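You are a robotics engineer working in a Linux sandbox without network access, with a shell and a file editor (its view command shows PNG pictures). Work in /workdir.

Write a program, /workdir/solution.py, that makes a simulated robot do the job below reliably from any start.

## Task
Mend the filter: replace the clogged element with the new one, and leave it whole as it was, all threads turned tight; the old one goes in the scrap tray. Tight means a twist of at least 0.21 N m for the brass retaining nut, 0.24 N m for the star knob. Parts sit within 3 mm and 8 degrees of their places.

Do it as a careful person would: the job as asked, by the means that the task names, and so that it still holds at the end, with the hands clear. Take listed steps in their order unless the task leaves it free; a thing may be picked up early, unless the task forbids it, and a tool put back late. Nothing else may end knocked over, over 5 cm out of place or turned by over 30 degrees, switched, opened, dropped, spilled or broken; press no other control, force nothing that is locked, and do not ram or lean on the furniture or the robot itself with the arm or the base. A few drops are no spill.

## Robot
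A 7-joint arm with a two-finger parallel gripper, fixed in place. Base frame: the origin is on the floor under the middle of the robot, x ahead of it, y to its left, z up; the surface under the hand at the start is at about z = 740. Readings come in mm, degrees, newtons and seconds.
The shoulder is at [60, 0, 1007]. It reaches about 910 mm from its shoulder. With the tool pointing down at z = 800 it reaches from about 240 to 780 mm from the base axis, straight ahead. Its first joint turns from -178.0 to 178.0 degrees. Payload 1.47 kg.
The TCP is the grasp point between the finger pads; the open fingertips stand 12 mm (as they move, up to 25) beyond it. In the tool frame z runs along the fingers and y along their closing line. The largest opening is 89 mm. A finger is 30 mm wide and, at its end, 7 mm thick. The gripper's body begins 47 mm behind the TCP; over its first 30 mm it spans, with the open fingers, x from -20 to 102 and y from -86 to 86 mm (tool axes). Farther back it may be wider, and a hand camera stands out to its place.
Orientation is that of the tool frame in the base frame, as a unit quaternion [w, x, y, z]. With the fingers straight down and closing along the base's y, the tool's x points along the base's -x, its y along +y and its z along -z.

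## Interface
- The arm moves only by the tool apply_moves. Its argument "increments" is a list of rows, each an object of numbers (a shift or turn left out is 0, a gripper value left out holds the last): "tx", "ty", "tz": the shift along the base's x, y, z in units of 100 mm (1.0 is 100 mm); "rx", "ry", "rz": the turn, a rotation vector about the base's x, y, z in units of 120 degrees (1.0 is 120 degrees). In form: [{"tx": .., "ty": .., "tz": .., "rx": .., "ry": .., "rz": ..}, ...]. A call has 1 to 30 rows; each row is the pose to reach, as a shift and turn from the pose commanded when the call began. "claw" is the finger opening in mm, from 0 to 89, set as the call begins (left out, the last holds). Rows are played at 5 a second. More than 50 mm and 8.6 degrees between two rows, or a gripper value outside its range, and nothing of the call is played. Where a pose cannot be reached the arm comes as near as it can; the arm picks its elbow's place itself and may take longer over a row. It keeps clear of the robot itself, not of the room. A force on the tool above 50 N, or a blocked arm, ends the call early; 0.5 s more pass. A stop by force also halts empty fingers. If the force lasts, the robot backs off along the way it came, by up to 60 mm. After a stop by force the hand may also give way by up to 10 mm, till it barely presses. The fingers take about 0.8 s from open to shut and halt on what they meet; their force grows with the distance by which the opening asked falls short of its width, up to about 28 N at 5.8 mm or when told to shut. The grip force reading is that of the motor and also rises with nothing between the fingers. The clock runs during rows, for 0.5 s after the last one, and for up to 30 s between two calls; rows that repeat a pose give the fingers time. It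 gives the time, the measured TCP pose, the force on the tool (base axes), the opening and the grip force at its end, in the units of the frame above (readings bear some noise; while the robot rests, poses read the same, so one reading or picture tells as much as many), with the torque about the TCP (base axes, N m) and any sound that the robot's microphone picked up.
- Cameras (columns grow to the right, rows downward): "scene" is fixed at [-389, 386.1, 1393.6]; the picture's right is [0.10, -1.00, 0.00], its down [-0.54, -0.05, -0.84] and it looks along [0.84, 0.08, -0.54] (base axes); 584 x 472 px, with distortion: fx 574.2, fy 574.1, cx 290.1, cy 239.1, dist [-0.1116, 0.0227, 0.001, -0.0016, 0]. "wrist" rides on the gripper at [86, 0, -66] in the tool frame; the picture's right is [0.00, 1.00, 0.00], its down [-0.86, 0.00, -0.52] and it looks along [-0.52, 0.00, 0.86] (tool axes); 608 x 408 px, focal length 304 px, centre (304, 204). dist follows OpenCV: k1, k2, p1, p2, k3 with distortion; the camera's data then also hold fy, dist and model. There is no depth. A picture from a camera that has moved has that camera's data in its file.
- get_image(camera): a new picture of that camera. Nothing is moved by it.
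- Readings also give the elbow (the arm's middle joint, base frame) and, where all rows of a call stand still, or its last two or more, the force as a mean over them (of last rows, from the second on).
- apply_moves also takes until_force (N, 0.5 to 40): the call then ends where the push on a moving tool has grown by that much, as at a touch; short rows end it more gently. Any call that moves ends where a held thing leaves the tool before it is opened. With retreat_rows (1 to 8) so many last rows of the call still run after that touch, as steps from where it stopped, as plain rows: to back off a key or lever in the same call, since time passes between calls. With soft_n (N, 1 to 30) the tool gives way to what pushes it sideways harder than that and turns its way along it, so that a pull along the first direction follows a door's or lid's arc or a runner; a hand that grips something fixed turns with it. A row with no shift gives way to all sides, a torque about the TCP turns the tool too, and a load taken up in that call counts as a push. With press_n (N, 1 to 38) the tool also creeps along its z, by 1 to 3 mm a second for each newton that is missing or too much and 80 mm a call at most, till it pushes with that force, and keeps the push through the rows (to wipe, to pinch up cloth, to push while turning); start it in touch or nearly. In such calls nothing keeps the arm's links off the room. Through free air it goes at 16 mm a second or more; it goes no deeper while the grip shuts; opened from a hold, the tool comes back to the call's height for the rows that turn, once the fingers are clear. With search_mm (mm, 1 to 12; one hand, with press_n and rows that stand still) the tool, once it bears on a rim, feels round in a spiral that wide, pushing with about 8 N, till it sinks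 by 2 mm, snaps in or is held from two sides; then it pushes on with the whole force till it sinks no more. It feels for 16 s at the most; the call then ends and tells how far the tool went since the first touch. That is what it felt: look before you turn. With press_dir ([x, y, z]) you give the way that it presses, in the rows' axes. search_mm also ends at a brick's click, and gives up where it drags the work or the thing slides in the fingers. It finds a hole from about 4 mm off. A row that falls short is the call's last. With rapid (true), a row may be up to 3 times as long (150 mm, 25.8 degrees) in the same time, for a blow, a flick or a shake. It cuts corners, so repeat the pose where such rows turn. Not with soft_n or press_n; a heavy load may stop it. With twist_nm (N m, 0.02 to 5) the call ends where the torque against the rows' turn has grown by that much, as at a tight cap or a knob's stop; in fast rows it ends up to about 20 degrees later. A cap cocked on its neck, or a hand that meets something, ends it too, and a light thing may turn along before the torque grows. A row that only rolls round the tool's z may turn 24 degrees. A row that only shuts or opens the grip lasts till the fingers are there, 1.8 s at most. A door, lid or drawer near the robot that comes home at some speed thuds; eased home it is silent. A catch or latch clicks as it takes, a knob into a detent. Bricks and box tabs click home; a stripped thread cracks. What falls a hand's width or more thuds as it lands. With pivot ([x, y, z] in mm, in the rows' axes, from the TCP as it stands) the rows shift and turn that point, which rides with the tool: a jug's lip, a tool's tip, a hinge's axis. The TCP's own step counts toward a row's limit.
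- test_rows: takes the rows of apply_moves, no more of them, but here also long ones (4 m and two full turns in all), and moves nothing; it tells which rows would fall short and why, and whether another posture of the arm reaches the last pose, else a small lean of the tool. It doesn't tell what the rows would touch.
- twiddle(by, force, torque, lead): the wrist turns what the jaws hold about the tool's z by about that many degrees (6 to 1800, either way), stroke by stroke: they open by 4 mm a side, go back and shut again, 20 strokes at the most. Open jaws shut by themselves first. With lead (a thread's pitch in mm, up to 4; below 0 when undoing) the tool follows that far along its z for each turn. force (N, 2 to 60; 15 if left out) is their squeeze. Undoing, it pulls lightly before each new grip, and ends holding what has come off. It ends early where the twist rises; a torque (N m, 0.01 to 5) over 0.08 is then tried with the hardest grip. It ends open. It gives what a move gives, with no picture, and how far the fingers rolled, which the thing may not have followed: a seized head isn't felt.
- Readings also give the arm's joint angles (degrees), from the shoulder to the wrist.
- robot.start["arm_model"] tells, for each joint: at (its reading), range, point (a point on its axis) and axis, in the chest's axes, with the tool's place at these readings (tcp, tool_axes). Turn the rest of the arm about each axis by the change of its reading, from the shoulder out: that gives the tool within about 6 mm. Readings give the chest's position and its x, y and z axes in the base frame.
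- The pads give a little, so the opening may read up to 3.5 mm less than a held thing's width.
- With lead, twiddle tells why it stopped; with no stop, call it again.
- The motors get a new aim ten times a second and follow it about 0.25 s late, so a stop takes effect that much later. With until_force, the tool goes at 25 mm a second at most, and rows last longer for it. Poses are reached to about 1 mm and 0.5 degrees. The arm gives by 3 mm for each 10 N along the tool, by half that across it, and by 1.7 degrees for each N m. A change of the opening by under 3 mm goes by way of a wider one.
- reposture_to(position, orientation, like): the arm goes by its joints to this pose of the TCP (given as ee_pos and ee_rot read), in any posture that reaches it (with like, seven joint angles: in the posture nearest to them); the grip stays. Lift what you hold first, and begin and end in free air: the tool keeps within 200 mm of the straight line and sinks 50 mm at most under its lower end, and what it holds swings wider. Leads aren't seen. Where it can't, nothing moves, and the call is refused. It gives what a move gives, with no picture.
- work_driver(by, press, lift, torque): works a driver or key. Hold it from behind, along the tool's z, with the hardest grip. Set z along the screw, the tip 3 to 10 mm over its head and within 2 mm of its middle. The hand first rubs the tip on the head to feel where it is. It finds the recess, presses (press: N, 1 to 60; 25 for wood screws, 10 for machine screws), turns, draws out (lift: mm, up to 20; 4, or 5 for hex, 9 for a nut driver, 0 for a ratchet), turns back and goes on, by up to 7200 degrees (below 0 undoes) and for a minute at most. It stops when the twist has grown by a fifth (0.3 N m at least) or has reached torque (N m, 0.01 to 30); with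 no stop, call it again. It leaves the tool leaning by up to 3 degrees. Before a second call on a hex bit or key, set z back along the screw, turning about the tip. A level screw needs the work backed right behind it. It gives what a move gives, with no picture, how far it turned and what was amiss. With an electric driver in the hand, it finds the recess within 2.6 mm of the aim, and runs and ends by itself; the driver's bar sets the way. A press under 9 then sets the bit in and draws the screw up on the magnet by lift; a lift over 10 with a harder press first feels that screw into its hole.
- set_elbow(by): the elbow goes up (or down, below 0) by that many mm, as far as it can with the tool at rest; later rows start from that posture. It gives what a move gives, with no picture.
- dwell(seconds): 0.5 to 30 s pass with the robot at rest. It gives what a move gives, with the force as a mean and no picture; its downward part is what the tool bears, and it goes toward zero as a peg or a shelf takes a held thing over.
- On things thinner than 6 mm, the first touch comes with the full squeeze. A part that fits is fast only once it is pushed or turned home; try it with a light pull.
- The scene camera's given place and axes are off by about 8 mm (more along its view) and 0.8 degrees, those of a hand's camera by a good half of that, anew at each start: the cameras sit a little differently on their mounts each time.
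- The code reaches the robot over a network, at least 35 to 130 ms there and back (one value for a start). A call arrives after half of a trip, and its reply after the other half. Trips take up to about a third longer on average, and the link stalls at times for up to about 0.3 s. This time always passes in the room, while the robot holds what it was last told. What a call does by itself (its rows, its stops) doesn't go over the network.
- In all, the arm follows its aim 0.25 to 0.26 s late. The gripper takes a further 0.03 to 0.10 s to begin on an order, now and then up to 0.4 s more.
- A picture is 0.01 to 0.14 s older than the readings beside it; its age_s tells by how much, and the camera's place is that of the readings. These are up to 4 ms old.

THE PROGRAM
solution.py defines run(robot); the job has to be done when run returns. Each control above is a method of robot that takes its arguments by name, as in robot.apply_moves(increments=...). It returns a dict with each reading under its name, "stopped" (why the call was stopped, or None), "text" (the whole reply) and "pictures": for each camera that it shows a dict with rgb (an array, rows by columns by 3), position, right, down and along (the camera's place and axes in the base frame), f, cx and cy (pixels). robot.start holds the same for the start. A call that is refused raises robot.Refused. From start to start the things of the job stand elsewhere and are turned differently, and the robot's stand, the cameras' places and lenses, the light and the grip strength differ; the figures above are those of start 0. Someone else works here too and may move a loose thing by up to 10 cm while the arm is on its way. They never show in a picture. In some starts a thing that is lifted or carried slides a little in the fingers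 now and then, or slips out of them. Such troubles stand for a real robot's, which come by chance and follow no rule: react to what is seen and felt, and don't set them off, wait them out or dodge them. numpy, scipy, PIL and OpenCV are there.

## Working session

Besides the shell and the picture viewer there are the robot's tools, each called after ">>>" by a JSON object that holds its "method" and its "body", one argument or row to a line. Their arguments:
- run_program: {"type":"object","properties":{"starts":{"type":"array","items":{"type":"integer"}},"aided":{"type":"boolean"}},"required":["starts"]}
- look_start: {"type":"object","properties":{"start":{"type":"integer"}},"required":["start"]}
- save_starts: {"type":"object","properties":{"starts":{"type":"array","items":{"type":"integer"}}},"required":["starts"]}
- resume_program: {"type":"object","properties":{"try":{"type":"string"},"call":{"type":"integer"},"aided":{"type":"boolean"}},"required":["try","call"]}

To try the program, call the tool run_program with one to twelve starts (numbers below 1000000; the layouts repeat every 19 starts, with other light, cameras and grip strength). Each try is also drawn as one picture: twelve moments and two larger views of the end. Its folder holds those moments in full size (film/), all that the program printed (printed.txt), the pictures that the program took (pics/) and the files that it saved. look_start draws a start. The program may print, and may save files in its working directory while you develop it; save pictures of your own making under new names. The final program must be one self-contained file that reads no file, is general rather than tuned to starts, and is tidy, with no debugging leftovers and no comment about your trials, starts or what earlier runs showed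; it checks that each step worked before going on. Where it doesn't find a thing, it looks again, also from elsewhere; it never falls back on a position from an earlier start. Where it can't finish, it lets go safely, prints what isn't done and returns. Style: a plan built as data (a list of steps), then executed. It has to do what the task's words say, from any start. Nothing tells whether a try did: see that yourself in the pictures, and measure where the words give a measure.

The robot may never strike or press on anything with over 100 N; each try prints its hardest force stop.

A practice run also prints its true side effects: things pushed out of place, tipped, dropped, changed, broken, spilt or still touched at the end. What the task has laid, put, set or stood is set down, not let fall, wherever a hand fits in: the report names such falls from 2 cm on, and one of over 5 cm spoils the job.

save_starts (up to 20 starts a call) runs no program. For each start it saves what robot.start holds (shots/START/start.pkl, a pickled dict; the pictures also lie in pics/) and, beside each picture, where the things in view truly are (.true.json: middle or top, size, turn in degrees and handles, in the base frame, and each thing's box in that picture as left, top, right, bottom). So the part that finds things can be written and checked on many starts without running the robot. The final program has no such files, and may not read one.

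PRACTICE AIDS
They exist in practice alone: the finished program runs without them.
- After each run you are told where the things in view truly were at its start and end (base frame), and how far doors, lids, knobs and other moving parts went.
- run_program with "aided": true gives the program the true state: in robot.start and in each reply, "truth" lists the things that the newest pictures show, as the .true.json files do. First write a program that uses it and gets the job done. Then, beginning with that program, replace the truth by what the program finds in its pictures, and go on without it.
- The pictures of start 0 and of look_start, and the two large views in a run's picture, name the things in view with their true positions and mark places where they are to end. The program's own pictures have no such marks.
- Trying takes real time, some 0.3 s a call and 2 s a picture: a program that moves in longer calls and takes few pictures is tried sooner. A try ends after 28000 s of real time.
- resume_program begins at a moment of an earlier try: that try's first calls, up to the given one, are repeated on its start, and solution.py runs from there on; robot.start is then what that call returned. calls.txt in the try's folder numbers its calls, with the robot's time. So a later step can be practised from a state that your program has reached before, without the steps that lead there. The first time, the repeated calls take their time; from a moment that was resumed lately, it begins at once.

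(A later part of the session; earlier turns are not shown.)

View /workdir/my/v.png

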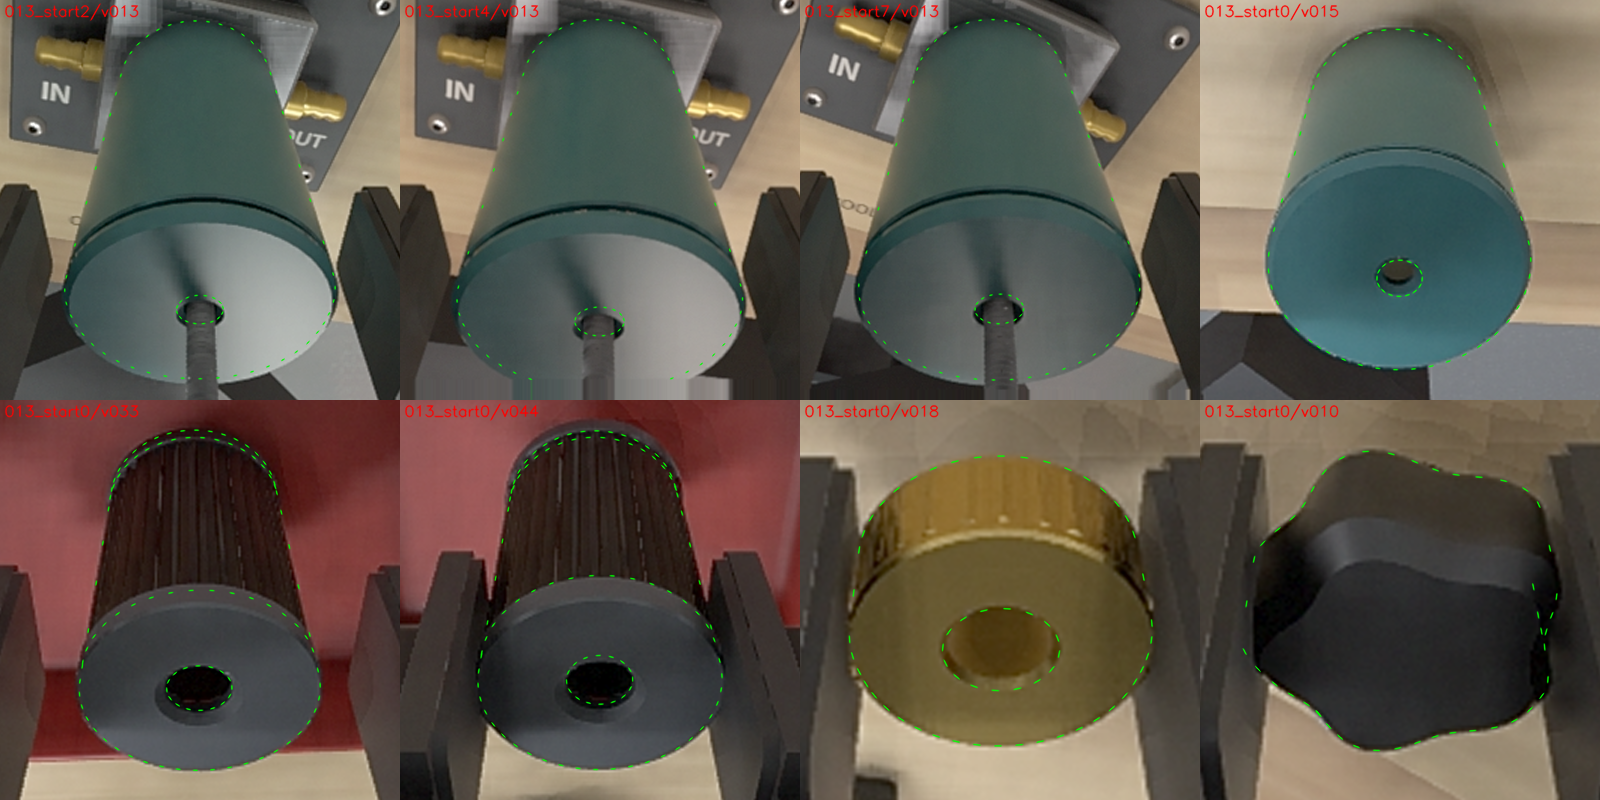

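```bash
cd /workdir; ls; ls my; ls runs | tail -20; wc -l my/p*.py my/dev_tail.py; cat my/build.sh; cat my/p1_motion.py
```

```text
__pycache__
my
pics
runs
shots
solution.py
start0
an1.py
an2.py
an3.py
build.sh
cal.pkl
col.py
dev_tail.py
devlib.py
m_scene0.png
m_scene1.png
m_wrist0.png
m_wrist1.png
mock.py
mont.py
p1_motion.py
p2_vision.py
p3_world.py
p4_job.py
rlib.py
sheet.png
show.py
show2.py
summ.py
t1.py
t2.py
t3.py
t4.py
t5.py
tlib.py
v.png
v1.png
008_start0
009_start0
010_start0
011_start0
012_start1
012_start10
012_start14
012_start16
012_start18
012_start2
012_start3
012_start4
012_start5
012_start7
012_start8
012_start9
013_start0
013_start2
013_start4
013_start7
  300 my/p1_motion.py
  188 my/p2_vision.py
  281 my/p3_world.py
  551 my/p4_job.py
   72 my/dev_tail.py
 1392 total
#!/bin/bash
cd /workdir; cat my/p1_motion.py my/p2_vision.py my/p3_world.py my/p4_job.py > solution.py
[ "$1" = final ] || cat my/dev_tail.py $1 >> solution.py
python3 -m py_compile solution.py && wc -l solution.py
"""Change the element of the coolant filter.

All lengths are in mm and all angles in degrees, in the robot's base frame unless said otherwise.
"""
from dataclasses import dataclass
from itertools import product

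import cv2
import numpy as np
from scipy.spatial.transform import Rotation

# ---------------------------------------------------------------------------------------------
# Geometry
# ---------------------------------------------------------------------------------------------

UP = np.array([0.0, 0.0, 1.0])
TOOL_DOWN = np.diag([-1.0, 1.0, -1.0])
SHOULDER = np.array([60.0, 0.0, 1007.0])


class Trouble(Exception):
    """A step could not be done."""


def unit(v):
    return v / np.maximum(np.linalg.norm(v, axis=-1, keepdims=True), 1e-9)


def turn(vector):
    """The rotation matrix of a rotation vector."""
    return Rotation.from_rotvec(np.array(vector, float), degrees=True).as_matrix()


def turn_vector(matrix):
    return Rotation.from_matrix(matrix).as_rotvec(degrees=True)


def swing(a, b):
    """The shortest rotation, as a vector, that takes direction a to direction b."""
    cross = np.cross(a, b)
    return unit(cross) * np.degrees(np.arctan2(np.linalg.norm(cross), a @ b))


def angle_between(a, b):
    return np.degrees(np.arccos(np.clip(a @ b, -1, 1)))


def heading(v):
    return np.degrees(np.arctan2(v[1], v[0]))


def direction(angle):
    return np.array([np.cos(np.radians(angle)), np.sin(np.radians(angle)), 0.0])


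def wrap(angle):
    return (angle + 180) % 360 - 180


def at_height(p, z):
    return np.array([p[0], p[1], z], float)


def level_distance(a, b):
    return np.hypot(a[0] - b[0], a[1] - b[1])


@dataclass
class Pose:
    """A position and a rotation matrix; many poses at once have shapes (n, 1, 3) and (n, 3, 3)."""
    p: np.ndarray
    R: np.ndarray

    @staticmethod
    def of(vector):
        """From six numbers, or rows of six: a shift and a rotation vector."""
        vector = np.asarray(vector, float)
        return Pose(vector[:3] if vector.ndim == 1 else vector[:, None, :3], turn(vector[..., 3:]))

    def __getitem__(self, i):
        return Pose(self.p[i, 0] if np.isscalar(i) else self.p[i], self.R[i])

    def __matmul__(self, other):
        return Pose(self.to_world(other.p), self.R @ other.R)

    def inverse(self):
        return Pose(-self.p @ self.R, self.R.swapaxes(-1, -2))

    def to_world(self, points):
        return points @ self.R.swapaxes(-1, -2) + self.p

    def to_local(self, points):
        return (points - self.p) @ self.R

    def shifted(self, by):
        return Pose(self.p + by, self.R)

    def at_height(self, z):
        return Pose(at_height(self.p, z), self.R)

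    def backed(self, by):
        return self.shifted(-by * self.axis)

    @property
    def axis(self):
        return self.R[..., 2]


def tool_pose(p, facing, pitch=0.0):
    """The tool with its camera side towards the heading `facing`; `pitch` raises that side."""
    return Pose(np.array(p, float), turn(UP * (facing + 180)) @ TOOL_DOWN @ turn([0, pitch, 0]))


def outward(p):
    """The heading from the shoulder to p. A tool facing this way has its wrist at mid-range."""
    return heading(p - SHOULDER)


def attitude(pose, wrist=0.0):
    """A tool's orientation as (facing, lean about x, lean about y), with the facing unwrapped
    to the value that puts the last joint nearest to `wrist`."""
    lean = swing(-UP, pose.axis)
    middle = outward(pose.p) - wrist
    facing = middle + wrap(heading(turn(-lean) @ pose.R[:, 0]) - middle)
    return np.array([facing, lean[0], lean[1]])


def wrist_angle(pose):
    return outward(pose.p) - attitude(pose)[0]


def wrist_centre(pose):
    flange = pose.p - 247 * pose.axis
    away = flange - SHOULDER - 150 * UP
    return flange - 76 * unit(away - (away @ pose.axis) * pose.axis)


def stretch(pose):
    return np.linalg.norm(wrist_centre(pose) - SHOULDER)


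def within_reach(pose):
    return 250 < stretch(pose) < 628 and abs(wrist_angle(pose)) < 125


def fingertip(gap):
    """How far the fingertips stand beyond the TCP."""
    return 25 - 13 * (gap / 89) ** 2.2


def finger_hulls(gap):
    tip = fingertip(gap) + 1
    return [np.array([(x, side * (gap / 2 + y), z) for x in (-15.5, 15.5)
                      for y, z in ((-0.5, tip), (8, tip), (-0.5, tip - 60), (26, tip - 60))]) for side in (-1, 1)]


def hand_spheres(gaps):
    """Spheres (x, y, z, radius) in the tool's frame that stand for the hand at these openings."""
    spheres = [(x, side * (gap / 2 + y), fingertip(gap) - back, radius) for gap in gaps for side in (-1, 1)
               for x in (-15, 0, 15) for y, back, radius in ((0, 0, 0), (7, 0, 0), (0, 12, 0), (7, 12, 1), (7, 26, 5))]
    spheres += [(0, side * (max(gaps) * share + y), z, 16) for side in (-1, 1)
                for share, y, z in ((0.5, 12, -25), (0.3, 44, -52))]
    spheres += [(x, y, -62, 15) for x in (-15, 15) for y in (-28, 0, 28)]
    spheres += [(-44, 0, -76, 21), (-44, 0, -106, 21), (55, 0, -75, 16), (88, 0, -64, 20)]
    return np.array(spheres + [(0, 0, z, 47) for z in (-100, -140, -180, -240)], float)


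def forearm_spheres(pose):
    """Spheres in the base frame along the forearm, with the elbow up."""
    wrist = wrist_centre(pose)
    span, inward = stretch(pose), unit(SHOULDER - wrist)
    along = np.clip((351 ** 2 - 298 ** 2 + span ** 2) / (2 * span), -350, 350)
    to_elbow = along * inward + np.sqrt(351 ** 2 - along ** 2) * unit(UP - inward[2] * inward)
    return np.array([[*(wrist + s * to_elbow), 62] for s in (0, 0.15, 0.3, 0.5)])


# ---------------------------------------------------------------------------------------------
# The arm
# ---------------------------------------------------------------------------------------------

class Arm:
    """Moves to absolute poses. Rows count from the commanded pose, so that is kept in `aim`."""

    def __init__(self, robot):
        self.robot = robot
        self.state = robot.start
        self.reset_aim()

    @property
    def pose(self):
        w, x, y, z = self.state["ee_rot"]
        return Pose(np.array(self.state["ee_pos"], float), Rotation.from_quat([x, y, z, w]).as_matrix())

    @property
    def gap(self):
        return self.state["finger_gap"]

    @property
    def force(self):
        return np.array(self.state.get("mean force", self.state["ft_force"]), float)

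    @property
    def twist(self):
        return self.state["wrist_torque"][2]

    def rows(self, poses):
        return [self.row(q.p - self.aim.p, turn_vector(q.R @ self.aim.R.T)) for q in poses]

    @staticmethod
    def row(shift, rotation):
        values = np.concatenate([np.asarray(shift) / 100, np.asarray(rotation) / 120])
        return dict(zip(("tx", "ty", "tz", "rx", "ry", "rz"), map(float, values)))

    def path(self, goals, step):
        """Poses, one a row, along straight legs through the goals; each leg eases in and out."""
        p, a = self.aim.p, attitude(self.aim, self.state["joint angles"][6])
        poses = []
        for goal in goals:
            b = attitude(goal)
            angle = np.hypot(b[0] - a[0], np.linalg.norm(b[1:] - a[1:]))
            size = max(np.linalg.norm(goal.p - p) / step, angle / 7.5)
            n = int(np.ceil(size)) + (2 if size > 1 and step > 10 else 0)
            i = np.arange(n) + 0.5
            pace = np.minimum(1, np.minimum(i, n - i) / 2) if step > 10 else np.ones(n)
            for s in np.cumsum(pace) / max(pace.sum(), 1e-9):
                facing, *lean = a + s * (b - a)
                poses.append(Pose(p + s * (goal.p - p), turn([*lean, 0]) @ tool_pose(p, facing).R))
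            p, a = goal.p, b
        return poses

    def move(self, *goals, step=40.0, settle=0, **options):
        """Go through the goals. Returns why the move was stopped, or None."""
        poses = self.path(goals, step)
        poses += [poses[-1] if poses else self.aim] * max(settle, 0 if poses else 1)
        while poses:
            n = 1
            while n < min(30, len(poses)) and np.linalg.norm(turn_vector(poses[n].R @ self.aim.R.T)) < 165:
                n += 1
            batch, poses = poses[:n], poses[n:]
            self.state = self.robot.apply_moves(increments=self.rows(batch), **options)
            if self.state["stopped"]:
                self.recover_aim([self.aim] + batch)
                return self.state["stopped"]
            self.aim = batch[-1]
        if "press_n" in options:
            self.reset_aim()
        elif settle >= 2:
            self.correct_aim()
        return None

    def reset_aim(self):
        self.aim, self.aim_samples = self.pose, 1

    def recover_aim(self, poses):
        """After a stop the aim lies on the rows' line if the reply says so, else at the tool."""
        here = self.pose
        if "row's line" not in self.state["stopped"]:
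            self.reset_aim()
            return
        marks = []
        for a, b in zip(poses, poses[1:]):
            leg = b.p - a.p
            s = np.clip((here.p - a.p) @ leg / max(leg @ leg, 1e-9), 0, 1)
            marks.append(Pose(a.p + s * leg, turn(s * turn_vector(b.R @ a.R.T)) @ a.R))
        self.aim = min(marks, key=lambda q: np.linalg.norm(q.p - here.p)
                       + np.linalg.norm(turn_vector(q.R @ here.R.T)))

    def correct_aim(self):
        """At rest in free air the tool scatters about the commanded pose: average that in."""
        here = self.pose
        if np.linalg.norm(self.force[:2]) > 2.5:
            return
        self.aim_samples = min(self.aim_samples + 1, 6)
        gain = 1.0 if np.linalg.norm(here.p - self.aim.p) > 5 else 1 / self.aim_samples
        self.aim = Pose(self.aim.p + gain * (here.p - self.aim.p),
                        turn(gain * turn_vector(here.R @ self.aim.R.T)) @ self.aim.R)

    def grip(self, opening):
        self.state = self.robot.apply_moves(increments=[self.row([0] * 3, [0] * 3)], claw=float(opening))
        return self.gap

    def roll(self, angle, rise=0.0, pace=22.0, **options):
        """Turn about the tool's own axis, anticlockwise from above, by `pace` degrees a row."""
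        n = int(np.ceil(abs(angle) / pace))
        vector = -self.aim.axis * angle
        self.state = self.robot.apply_moves(
            increments=[self.row(UP * rise * s, vector * s) for s in np.arange(1, n + 1) / n], **options)
        if self.state["stopped"] or "press_n" in options:
            self.reset_aim()
        else:
            self.aim = Pose(self.aim.p + UP * rise, turn(vector) @ self.aim.R)
        return self.state["stopped"]

    def straighten(self, pose):
        """Go by the joints to a pose in free air, in the posture with the elbow on top."""
        x, y, z, w = Rotation.from_matrix(pose.R).as_quat()
        like = [outward(pose.p), 0, 0, 95, 0, 85, wrist_angle(pose)]
        self.state = self.robot.reposture_to(position=pose.p.tolist(), orientation=[w, x, y, z],
                                             like=[float(angle) for angle in like])
        self.reset_aim()
```

```bash
cd /workdir; cat my/p2_vision.py
```

```text
# ---------------------------------------------------------------------------------------------
# Pictures, and fitting solids to them
# ---------------------------------------------------------------------------------------------

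def ramp(x, zero, one):
    return np.clip((x - zero) / (one - zero), 0, 1)


def camera_pose(picture):
    axes = np.array([picture["right"], picture["down"], picture["along"]], float).T
    return Pose(np.array(picture["position"], float), Rotation.from_matrix(axes).as_matrix())


def lookup(image, pixels):
    """Interpolated values of an image at an array of pixels."""
    flat = np.clip(pixels, -10, 5000).astype(np.float32).reshape(-1, pixels.shape[-2], 2)
    values = cv2.remap(image, flat, None, cv2.INTER_LINEAR)
    return values.reshape(pixels.shape[:-1] + image.shape[2:])


class View:
    """A picture with its camera's pose. Colours are judged against the wood that it shows."""

    def __init__(self, picture, camera, tool=None):
        self.camera, self.tool = camera, tool
        self.focal = np.array([picture["f"], picture.get("fy", picture["f"])])
        self.centre = np.array([picture["cx"], picture["cy"]])
        self.distortion = picture.get("dist", (0, 0))[:2]
        r, g, b = cv2.split(np.log(cv2.GaussianBlur(picture["rgb"].astype(np.float32), (0, 0), 0.7) + 10))
        light, warm, green = (r + g + b) / 3, r - b, g - r
        wood = (light > np.median(light) - 0.2) & (abs(warm - 0.48) < 0.25) & (abs(green + 0.17) < 0.13)
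        if wood.mean() < 0.01:
            wood = light >= np.median(light)
        light, warm, green = (x - np.median(x[wood]) for x in (light, warm, green))
        self.tone = np.dstack([light, 1.5 * warm, 1.5 * green])
        neutral = ramp(warm, -0.12, -0.24) * ramp(green, 0.33, 0.24)
        self.colours = {
            "wood": ramp(abs(warm), 0.28, 0.16) * ramp(abs(green), 0.2, 0.12),
            "grey": neutral * ramp(light, 0.15, -0.15),
            "paper": neutral * ramp(light, -0.45, -0.2),
            "teal": ramp(green, 0.2, 0.3) * ramp(warm, -0.25, -0.4),
            "yellow": ramp(warm, 0.15, 0.32) * ramp(green, -0.4, -0.28),
            "red": ramp(green, -0.3, -0.45),
            "dark": ramp(light, -0.5, -0.9) * ramp(warm, 0.45, 0.3) * ramp(abs(green), 0.3, 0.2),
        }
        self.clear = np.zeros_like(light)
        self.clear[3:-3, 3:-3] = 1

    def pixels(self, points):
        """Project points given in the camera's frame."""
        flat = points[..., :2] / np.maximum(points[..., 2:], 1)
        k1, k2 = self.distortion
        if k1:
            r2 = np.minimum((flat ** 2).sum(-1, keepdims=True), 1)
            flat = flat * (1 + k1 * r2 + k2 * r2 ** 2)
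        return flat * self.focal + self.centre

    def blank_out(self, points):
        """Mark as hidden what lies behind the convex body with these corners."""
        corners = self.pixels(self.camera.to_local(points)).round().astype(np.int32)
        cv2.fillConvexPoly(self.clear, cv2.convexHull(corners), 0)

    def colour(self, names):
        return np.max([self.colours[name] for name in set(names)], axis=0)

    def contrast(self, own, pixels, across):
        """How strong an edge of a thing with the colour map `own` is at the pixels."""
        a, b = pixels - across, pixels + across
        step = np.linalg.norm(lookup(self.tone, a) - lookup(self.tone, b), axis=-1)
        return step * np.maximum(lookup(own, a), lookup(own, b))


def circle(radius, n=40, lobes=0.0):
    angle = np.arange(n) * 2 * np.pi / n
    return (radius - lobes * (1 + np.cos(5 * angle)) / 2)[:, None] * np.c_[np.cos(angle), np.sin(angle)]


def rectangle(length, width, n=12):
    corners = np.array([[1, -1], [1, 1], [-1, 1], [-1, -1], [1, -1]]) * [length / 2, width / 2]
    return np.concatenate([np.linspace(a, b, n, endpoint=False) for a, b in zip(corners, corners[1:])])


class Solid:
    """A nearly convex body as sample points on its faces and edges.

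    `profile` lists, from foot to top, the scale of the outline, its height and the colour of the
    band that starts there. `rings` are further visible circles: radius, height, and the way that
    they face (1 up, -1 down, 0 outward).
    """

    def __init__(self, outline, profile, rings=()):
        levels, bands = [], []
        for (s0, z0, colour), (s1, z1, _) in zip(profile, profile[1:]):
            n = max(1, round(abs(z1 - z0) / 12))
            levels += list(np.linspace((s0, z0), (s1, z1), n, endpoint=False))
            bands += [colour] * n
        grid = np.array([np.c_[outline * s, np.full(len(outline), z)] for s, z in levels + [profile[-1][:2]]])
        around = np.roll(grid, -1, 1) - grid
        middles = grid + around / 2
        areas = np.cross((around[1:] + around[:-1]) / 2, np.diff(middles, axis=0))
        self.faces, self.areas = ((middles[1:] + middles[:-1]) / 2).reshape(-1, 3), areas.reshape(-1, 3)
        self.colours = np.repeat(bands, len(outline))
        edges = [(middles[1:-1], around[1:-1], areas[:-1], areas[1:]),
                 ((grid[1:] + grid[:-1]) / 2, np.diff(grid, axis=0), np.roll(areas, 1, 1), areas)]
        edges = np.concatenate([np.stack(e, -2).reshape(-1, 4, 3) for e in edges])
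        edges = edges[np.linalg.norm(unit(edges[:, 2]) - unit(edges[:, 3]), axis=1) > 0.01]
        for radius, z, way in rings:
            n = int(np.clip(2 * radius, 16, 40))
            ring = np.c_[circle(radius, n), np.full(n, z)]
            along = np.cross(UP, ring) * 2 * np.pi / n
            normal = np.tile(way * UP, (n, 1)) if way else ring * [1, 1, 0]
            edges = np.concatenate([edges, np.stack([ring, along, normal, 0 * ring], 1)])
        self.points, self.along, self.left, self.right = edges.swapaxes(0, 1)

    def contour(self, view, relative):
        """For poses in the camera's frame: the visible edges' numbers, pixels, normals and lengths."""
        eye = relative.inverse().p
        left, right = (eye @ n.T > (self.points * n).sum(1) for n in (self.left, self.right))
        seen = (left != right).reshape(eye.shape[:-2] + (-1,))
        which = np.argsort(~seen, axis=-1, kind="stable")[..., :seen.sum(-1).max()]
        pixels = view.pixels(relative.to_world(self.points[which]))
        along = view.pixels(relative.to_world(self.points[which] + 0.1 * self.along[which])) - pixels
        lengths = 10 * np.linalg.norm(along, axis=-1) * np.take_along_axis(seen, which, -1)
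        return which, pixels, unit(along[..., ::-1] * [1, -1]), lengths

    def match(self, view, poses, slack):
        """For many poses: how well the picture shows this body there (0 to 1), give or take
        `slack`, and the share of the body that is in sight."""
        relative = view.camera.inverse() @ poses
        _, pixels, normals, lengths = self.contour(view, relative)
        width = np.maximum(1.2, slack * view.focal[0] / np.linalg.norm(relative.p, axis=-1, keepdims=True))
        contrast = view.contrast(view.colour(self.colours), pixels, normals * width)
        lengths = lengths * lookup(view.clear, pixels)
        edge = (lengths * np.tanh(contrast / 0.45)).sum(1) / (lengths.sum(1) + 5)
        pixels = view.pixels(relative.to_world(self.faces))
        areas = np.maximum(relative.inverse().p[:, 0] @ self.areas.T - (self.faces * self.areas).sum(1), 0)
        open_areas = areas * lookup(view.clear, pixels)
        fill = sum((open_areas * lookup(view.colours[c], pixels))[:, self.colours == c].sum(1)
                   for c in set(self.colours)) / (open_areas.sum(1) + 1e-6)
        return edge * fill, open_areas.sum(1) / (areas.sum(1) + 1e-6)


def climb(score, seeds, spread, rounds=5, keep=10, brood=25):
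    """Random search for the best row of numbers, starting from the best seeds. `score` takes rows
    and a coarseness that falls from 1 as the search narrows. Returns that row and its score."""
    random = np.random.default_rng(0)
    rows = np.array(seeds, float)
    for i in range(rounds + 1):
        coarseness = 0.65 ** i
        values = np.concatenate([score(rows[k:k + 400], coarseness) for k in range(0, len(rows), 400)])
        best = rows[np.argsort(-values)[:keep]]
        young = np.repeat(best, brood, 0)
        rows = np.concatenate([best, young + random.normal(size=young.shape) * spread * coarseness])
    return best[0], values.max()


def fit_edges(solids, views, relative, spread, reaches=(4, 3, 2)):
    """Lay the solids' contours on the pictures' edges. `relative(x, view)` gives the solids' pose in
    a camera's frame; x is expected within `spread` of zero. Returns x and the share that fits."""
    x, spread = np.zeros(len(spread)), np.array(spread, float)
    for reach in reaches:
        offsets = np.arange(-reach, reach + 0.01, 0.2)
        marks = []
        for view in views:
            for solid in solids:
                which, pixels, normals, lengths = solid.contour(view, relative(x, view))
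                if len(which) == 0:
                    continue
                lines = pixels[:, None] + offsets[:, None] * normals[:, None]
                contrast = view.contrast(view.colour(solid.colours), lines, normals[:, None])
                peak = (contrast * (1 - 0.3 * (offsets / reach) ** 2)).argmax(1)
                weight = np.minimum(lengths / 4, 1) * lookup(view.clear, lines).min(1)
                trust = ramp(contrast.max(1), 0.04, 0.3) * (abs(offsets[peak]) < reach - 0.1)
                marks.append((view, solid.points[which], lines[np.arange(len(peak)), peak], normals, weight, trust))

        def misses(y):
            return np.concatenate([((view.pixels(relative(y, view).to_world(points)) - edge) * normals).sum(1)
                                   for view, points, edge, normals, _, _ in marks])

        weight, trust = (np.concatenate([mark[i] for mark in marks]) for i in (4, 5))
        for _ in range(4):
            miss = misses(x)
            slopes = np.array([misses(x + 0.01 * step) - miss for step in np.diag(spread)]).T / 0.01
            w = weight * trust / (1 + (miss / (0.3 * reach)) ** 2)
            x -= spread * np.linalg.solve(slopes.T * w @ slopes + np.eye(len(x)), slopes.T * w @ miss + x / spread)
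    return x, (weight * (trust > 0.1) * (abs(misses(x)) < 1.2)).sum() / (weight.sum() + 1e-6)
```

```bash
cd /workdir; cat my/p3_world.py
```

```text
# ---------------------------------------------------------------------------------------------
# The things of the job. Heights count from the kit board's top.
# ---------------------------------------------------------------------------------------------

TABLE = -18
ROD_TIP = 142
PLATE = Solid(rectangle(150, 110), [(0.7, 0, "grey"), (1, 0, "grey"), (1, 9.5, "grey"), (0.7, 9.5, None)])
HOUSING = Solid(circle(28.7), [(0.9, 32, "teal"), (1, 32, "teal"), (1, 120.2, "teal"), (0.95, 122, "teal"),
                               (0.6, 122, None)])


@dataclass(eq=False)
class Thing:
    """Something loose. Its pose is that of the middle of its foot, with z along its axis."""
    name: str
    solid: Solid
    hull: tuple                 # (radius, height) of the rims that it can rest on
    tilts: tuple = (0,)         # of its axis when it rests
    period: int = 0             # the turn about its axis after which it looks the same; 0 if round
    pose: Pose = None

    @property
    def radius(self):
        return max(r for r, _ in self.hull)

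    @property
    def height(self):
        return max(z for _, z in self.hull)

    @property
    def middle(self):
        return UP * self.height / 2

    @property
    def centre(self):
        return self.pose.to_world(self.middle)

    @property
    def tilt(self):
        return angle_between(self.pose.axis, UP)

    def stature(self, tilt):
        """How high its centre is over the surface when it rests at this tilt."""
        sin, cos = abs(np.sin(np.radians(tilt))), np.cos(np.radians(tilt))
        return max(r * sin + (self.height / 2 - z) * cos for r, z in self.hull)


@dataclass(eq=False)
class Part(Thing):
    """A part of the filter. All of them go over its centre rod."""
    width: float = 0            # between the jaws
    pinch: float = 0            # where on its axis the pads bear
    seat: float = 0             # height of its foot when fitted
    pitch: float = 0            # of its thread
    tight: float = 0            # the least twist, N m
    reversible: bool = False

    @property
    def thread_start(self):
        return self.seat + 6 * self.pitch


def element(name, paper):
    solid = Solid(circle(19.7), [(0.35, 0, "grey"), (1, 0, "grey"), (1, 3.5, paper), (1, 52.5, "grey"),
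                                 (1, 56, "grey"), (0.35, 56, None)],
                  [(5.4, 54.5, 1), (5.4, 1.5, -1), (19.7, 52.5, 0), (19.7, 3.5, 0)])
    return Part(name, solid, ((20, 0), (20, 56)), (0, 90), width=39.5, pinch=49, seat=38, reversible=True)


def make_parts():
    knob = Solid(circle(18.6, lobes=3.4), [(0.5, 9, "grey"), (1, 9, "dark"), (1, 20.3, "grey"), (0.87, 23, "grey"),
                                           (0, 23, None)], [(8, 0, -1), (3.5, 0, -1)])
    cover = Solid(circle(28.7), [(0.9, 0, "teal"), (1, 0, "teal"), (1, 88.2, "teal"), (0.95, 90, "teal"),
                                 (0.17, 90, None)], [(4.9, 90, 1), (26, 0, -1)])
    nut = Solid(circle(16), [(0.38, 4.7, "yellow"), (1, 4.7, "yellow"), (1, 15.5, "yellow"), (0.95, 17, "yellow"),
                             (0.38, 17, None)], [(6.1, 17, 1), (10, 0, -1), (6.1, 0, -1)])
    return {
        "knob": Part("star knob", knob, ((8, 0), (16, 9), (16, 23)), (0, 48, 90, 180), 72,
                     width=34.3, pinch=14, seat=122, pitch=1.0, tight=0.24),
        "cover": Part("cover", cover, ((29, 0), (29, 90)), (0, 90, 180), width=58, pinch=66, seat=32),
        "nut": Part("retaining nut", nut, ((10, 0), (16, 4.5), (16, 17)), (0, 90, 180),
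                    width=31, pinch=14.5, seat=94, pitch=1.5, tight=0.21),
        "old": element("clogged element", "dark"),
        "new": element("new element", "yellow"),
    }


class Block:
    """An obstacle: a rectangle with rounded corners, drawn out along its pose's z. Distances to it
    count `leeway` times, so that the fingers may come close to the surface they work on."""

    def __init__(self, pose, size, height, radius=0.0, leeway=1.0, bears=True):
        self.pose, self.height, self.radius, self.leeway, self.bears = pose, height, radius, leeway, bears
        self.half = np.array(size) / 2

    def level_gap(self, points):
        side = abs(self.pose.to_local(points)[..., :2]) - self.half
        return np.linalg.norm(np.maximum(side, 0), axis=-1) + np.minimum(side.max(-1), 0) - self.radius

    def gap(self, points):
        level = self.level_gap(points)
        upward = abs((points - self.pose.p) @ self.pose.axis - self.height / 2) - self.height / 2
        return np.where((level > 0) & (upward > 0), np.hypot(level, upward), np.maximum(level, upward))


class Bench:
    """The work place as last seen. Its frame lies on the kit board under the filter's rod, with x
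    along the board and y away from the robot."""

    def __init__(self, frame, parts):
        self.frame, self.parts = frame, parts
        tray = Solid(rectangle(119, 119), [(0, 0, "red"), (1, 0, "red"), (1, 30, "red"), (0.6, 30, "red"),
                                           (0, 30, None)])
        self.tray = Thing("scrap tray", tray, ((60, 0), (60, 30)), period=90)
        self.leaflet = []
        self.table = Block(self.at(0, 0, TABLE - 50), (4000, 4000), 50, leeway=6)
        self.board = Block(self.at(0, 20, TABLE), (540, 300), -TABLE, leeway=6)
        self.rod = Block(frame, (0, 0), ROD_TIP, radius=8, bears=False)
        self.fixed = [
            self.table, self.board, self.rod,
            Block(frame, (150, 110), 10, leeway=4),
            Block(frame, (70, 70), 32, leeway=2),
            Block(frame, (130, 14), 29, leeway=2, bears=False),
            Block(self.at(-650, 100, TABLE), (600, 500), 28, bears=False),
            Block(self.at(-730, 100, TABLE), (600, 500), 120, bears=False),
        ]

    def at(self, x, y, z):
        return self.frame @ Pose.of([x, y, z, 0, 0, 0])

    def height_of(self, p):
        return p[2] - self.frame.p[2]

    def on_rod(self, part):
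        return part.pose is not None and level_distance(part.centre, self.frame.p) < 6

    def in_tray(self, part):
        return abs(self.tray.pose.to_local(part.centre)[:2]).max() < 50

    def obstacles(self, but=None):
        blocks = self.fixed + self.leaflet
        for part in self.parts:
            if part is not but and part.pose is not None:
                blocks.append(Block(part.pose, (0, 0), part.height, part.radius, bears=self.on_rod(part)))
        if self.tray is not but and self.tray.pose is not None:
            blocks.append(Block(self.tray.pose, (120, 120), 4, leeway=6))
            for side in range(4):
                wall = self.tray.pose @ Pose.of([*58 * direction(90 * side), 0, 0, 90 * side])
                blocks.append(Block(wall, (4, 120), 30, leeway=2, bears=False))
        return blocks

    def floor(self, points, but=None):
        """The height of the surface under the points."""
        return np.max([np.where(b.level_gap(points) < 0, b.pose.p[2] + b.height, 0)
                       for b in self.obstacles(but) if b.bears], axis=0)

    def clearance(self, points, radii=0.0, but=None):
        return min(((b.gap(points) - radii) * b.leeway).min() for b in self.obstacles(but))

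    def resting(self, thing, rows, tilt):
        """The poses of a thing at rest, from rows of x, y and heading."""
        centres = np.c_[rows[:, :2], np.zeros(len(rows))]
        centres[:, 2] = self.floor(centres, thing) + thing.stature(tilt)
        R = turn(UP * rows[:, 2:]) @ turn([0, tilt, 0])
        return Pose((centres - R @ thing.middle)[:, None], R)

    def grid(self, xs, ys):
        return self.frame.to_world(np.array([(x, y, 0.0) for x in xs for y in ys]))

    def free_spots(self, part):
        """Places on the board, best first: roomy, near the filter and in easy reach."""
        spots = self.grid(range(-225, 226, 25), range(-90, 131, 22))
        reach = np.linalg.norm((spots - SHOULDER)[:, :2], axis=1)
        cost = 0.2 * np.linalg.norm(spots - self.frame.p, axis=1) + np.maximum(abs(reach - 480) - 110, 0)
        for block in self.obstacles(part)[2:]:
            room = block.gap(spots + UP * 8) - part.radius
            wanted = 35 + max(part.height, min(block.height, 90)) / np.sqrt(block.leeway)
            cost += np.where(room < 15, np.inf, np.maximum(wanted - room, 0) ** 2 / 50)
        return [spots[i] for i in np.argsort(cost) if np.isfinite(cost[i])]

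    # -- Finding things in pictures

    def mark_leaflet(self, views):
        """Add the leaflet to the obstacles. It leans back from the line where paper meets wood."""
        def lines(rows):
            return Pose.of(np.c_[rows[:, :2], np.tile([self.frame.p[2] + TABLE, 0, 0], (len(rows), 1)), rows[:, 2]])

        def score(rows, coarse):
            def seen(view, colour, behind):
                points = lines(rows).to_world(np.array([(x, behind, 0) for x in range(-205, 206, 10)]))
                return lookup(view.colours[colour] * view.clear, view.pixels(view.camera.to_local(points)))
            d = 3 + 12 * coarse
            return np.max([seen(v, "paper", d) * seen(v, "wood", -d) - seen(v, "wood", d) / 2 for v in views],
                          axis=0).mean(1)

        along = heading(self.frame.R[:, 0])
        seeds = [(x, y, along + h) for x, y, _ in self.grid(range(-200, 201, 50), range(150, 400, 12))
                 for h in range(-30, 31, 5)]
        row, value = climb(score, seeds, (25, 25, 3), brood=60)
        if value > 0.15:
            sheet = lines(row[None])[0] @ Pose.of([0, 0, 0, 54, 0, 0]) @ Pose.of([0, 165, -200, 0, 0, 0])
            self.leaflet = [Block(sheet, (430, 330), 200, bears=False)]

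    def agreement(self, thing, poses, views, slack):
        """How well the views that have a line of sight show the thing at each of the poses."""
        centres = poses.to_world(thing.middle[None])
        blocks = [b for b in self.obstacles(thing) if b.height > 30 and b is not self.rod]
        room = np.min([b.gap(centres)[:, 0] for b in self.obstacles(thing) if b is not self.rod], axis=0) > 6
        total, weight = 0.0, 0.0
        for view in views:
            sight = centres + unit(view.camera.p - centres) * np.arange(0, 200, 20)[:, None]
            free = np.min([b.gap(sight).min(1) for b in blocks], axis=0) > 0
            match, share = thing.solid.match(view, poses, slack)
            total, weight = total + match * share * free, weight + share * free
        return total / np.maximum(weight, 0.7) * room

    def search(self, thing, views, spots, spacing):
        """The likeliest resting pose of a thing near any of the spots, and how well it agrees."""
        best = None, 0.0
        for tilt in thing.tilts:
            period = 360 if tilt % 180 else thing.period
            centres = self.resting(thing, spots, tilt).to_world(thing.middle[None])
            around = centres + np.c_[circle(0.6 * thing.radius, 6), np.zeros(6)]
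            tint = np.max([(lookup(v.colour(thing.solid.colours) * v.clear, v.pixels(v.camera.to_local(around)))
                            ).mean(1) for v in views], axis=0)
            headings = np.arange(0, period, 24 if period == 360 else period / 5) if period else [0]
            seeds = [(x, y, h) for x, y, _ in spots[tint > 0.45] for h in headings]
            if not seeds:
                continue
            row, score = climb(
                lambda rows, coarse: self.agreement(thing, self.resting(thing, rows, tilt), views, spacing * coarse),
                seeds, (spacing / 2, spacing / 2, 8 if period else 0))
            score *= 0.93 if tilt else 1
            if score > best[1]:
                best = self.resting(thing, row[None], tilt)[0], score
        return best

    def search_rod(self, part, views):
        """The likeliest pose of a part on the rod, and how well it agrees."""
        def poses(rows):
            zero = np.zeros((len(rows), 2))
            return self.frame @ Pose.of(np.c_[zero, np.maximum(rows[:, 0], part.seat - 3), zero, rows[:, 1]])

        def score(rows, coarse):
            matches = np.array([part.solid.match(view, poses(rows), 3 * coarse) for view in views])
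            return matches.prod(1).sum(0) / np.maximum(matches[:, 1].sum(0), 0.7)

        seeds = [(z, spin) for z in range(int(part.seat), ROD_TIP + 2, 3) for spin in range(0, part.period + 1, 12)]
        row, value = climb(score, seeds, (1.5, 6 if part.period else 0))
        return poses(row[None])[0], value

    def refine(self, thing, pose, views):
        """Fit a thing that rests close to this pose to the pictures' edges."""
        def moved(x):
            centre = pose.to_world(thing.middle)
            return Pose.of([*(centre + x[:3]), 0, 0, x[3]]) @ pose.shifted(-centre)
        x, _ = fit_edges([thing.solid], views, lambda x, view: view.camera.inverse() @ moved(x), (2, 2, 0.4, 3))
        return moved(x)


def find_housing(view, spots, spacing):
    """The bench frame that best explains a teal can on a dark plate on wood, and its score."""
    def frames(rows):
        return Pose.of(np.c_[rows[:, :2], np.tile([spots[0, 2], 0, 0], (len(rows), 1)), rows[:, 2]])

    def share(colour, points):
        return lookup(view.colours[colour] * view.clear, view.pixels(view.camera.to_local(points))).mean(1)

    def score(rows, coarse):
        can, plate = (solid.match(view, frames(rows), spacing * coarse) for solid in (HOUSING, PLATE))
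        wood = share("wood", frames(rows).to_world(np.c_[rectangle(180, 140, 6), np.zeros(24)]))
        return np.sqrt(can[0] * can[1] * plate[0] * plate[1]) * wood

    teal = share("teal", spots[:, None] + np.c_[circle(15, 6), np.tile([70, 110], 3)])
    seeds = [(p[0], p[1], outward(p) - 90 + h) for p in spots[teal > 0.4] for h in range(-75, 76, 15)]
    if not seeds:
        return None, 0.0
    row, value = climb(score, seeds, (spacing / 2, spacing / 2, 6))
    return frames(row[None])[0], value
```

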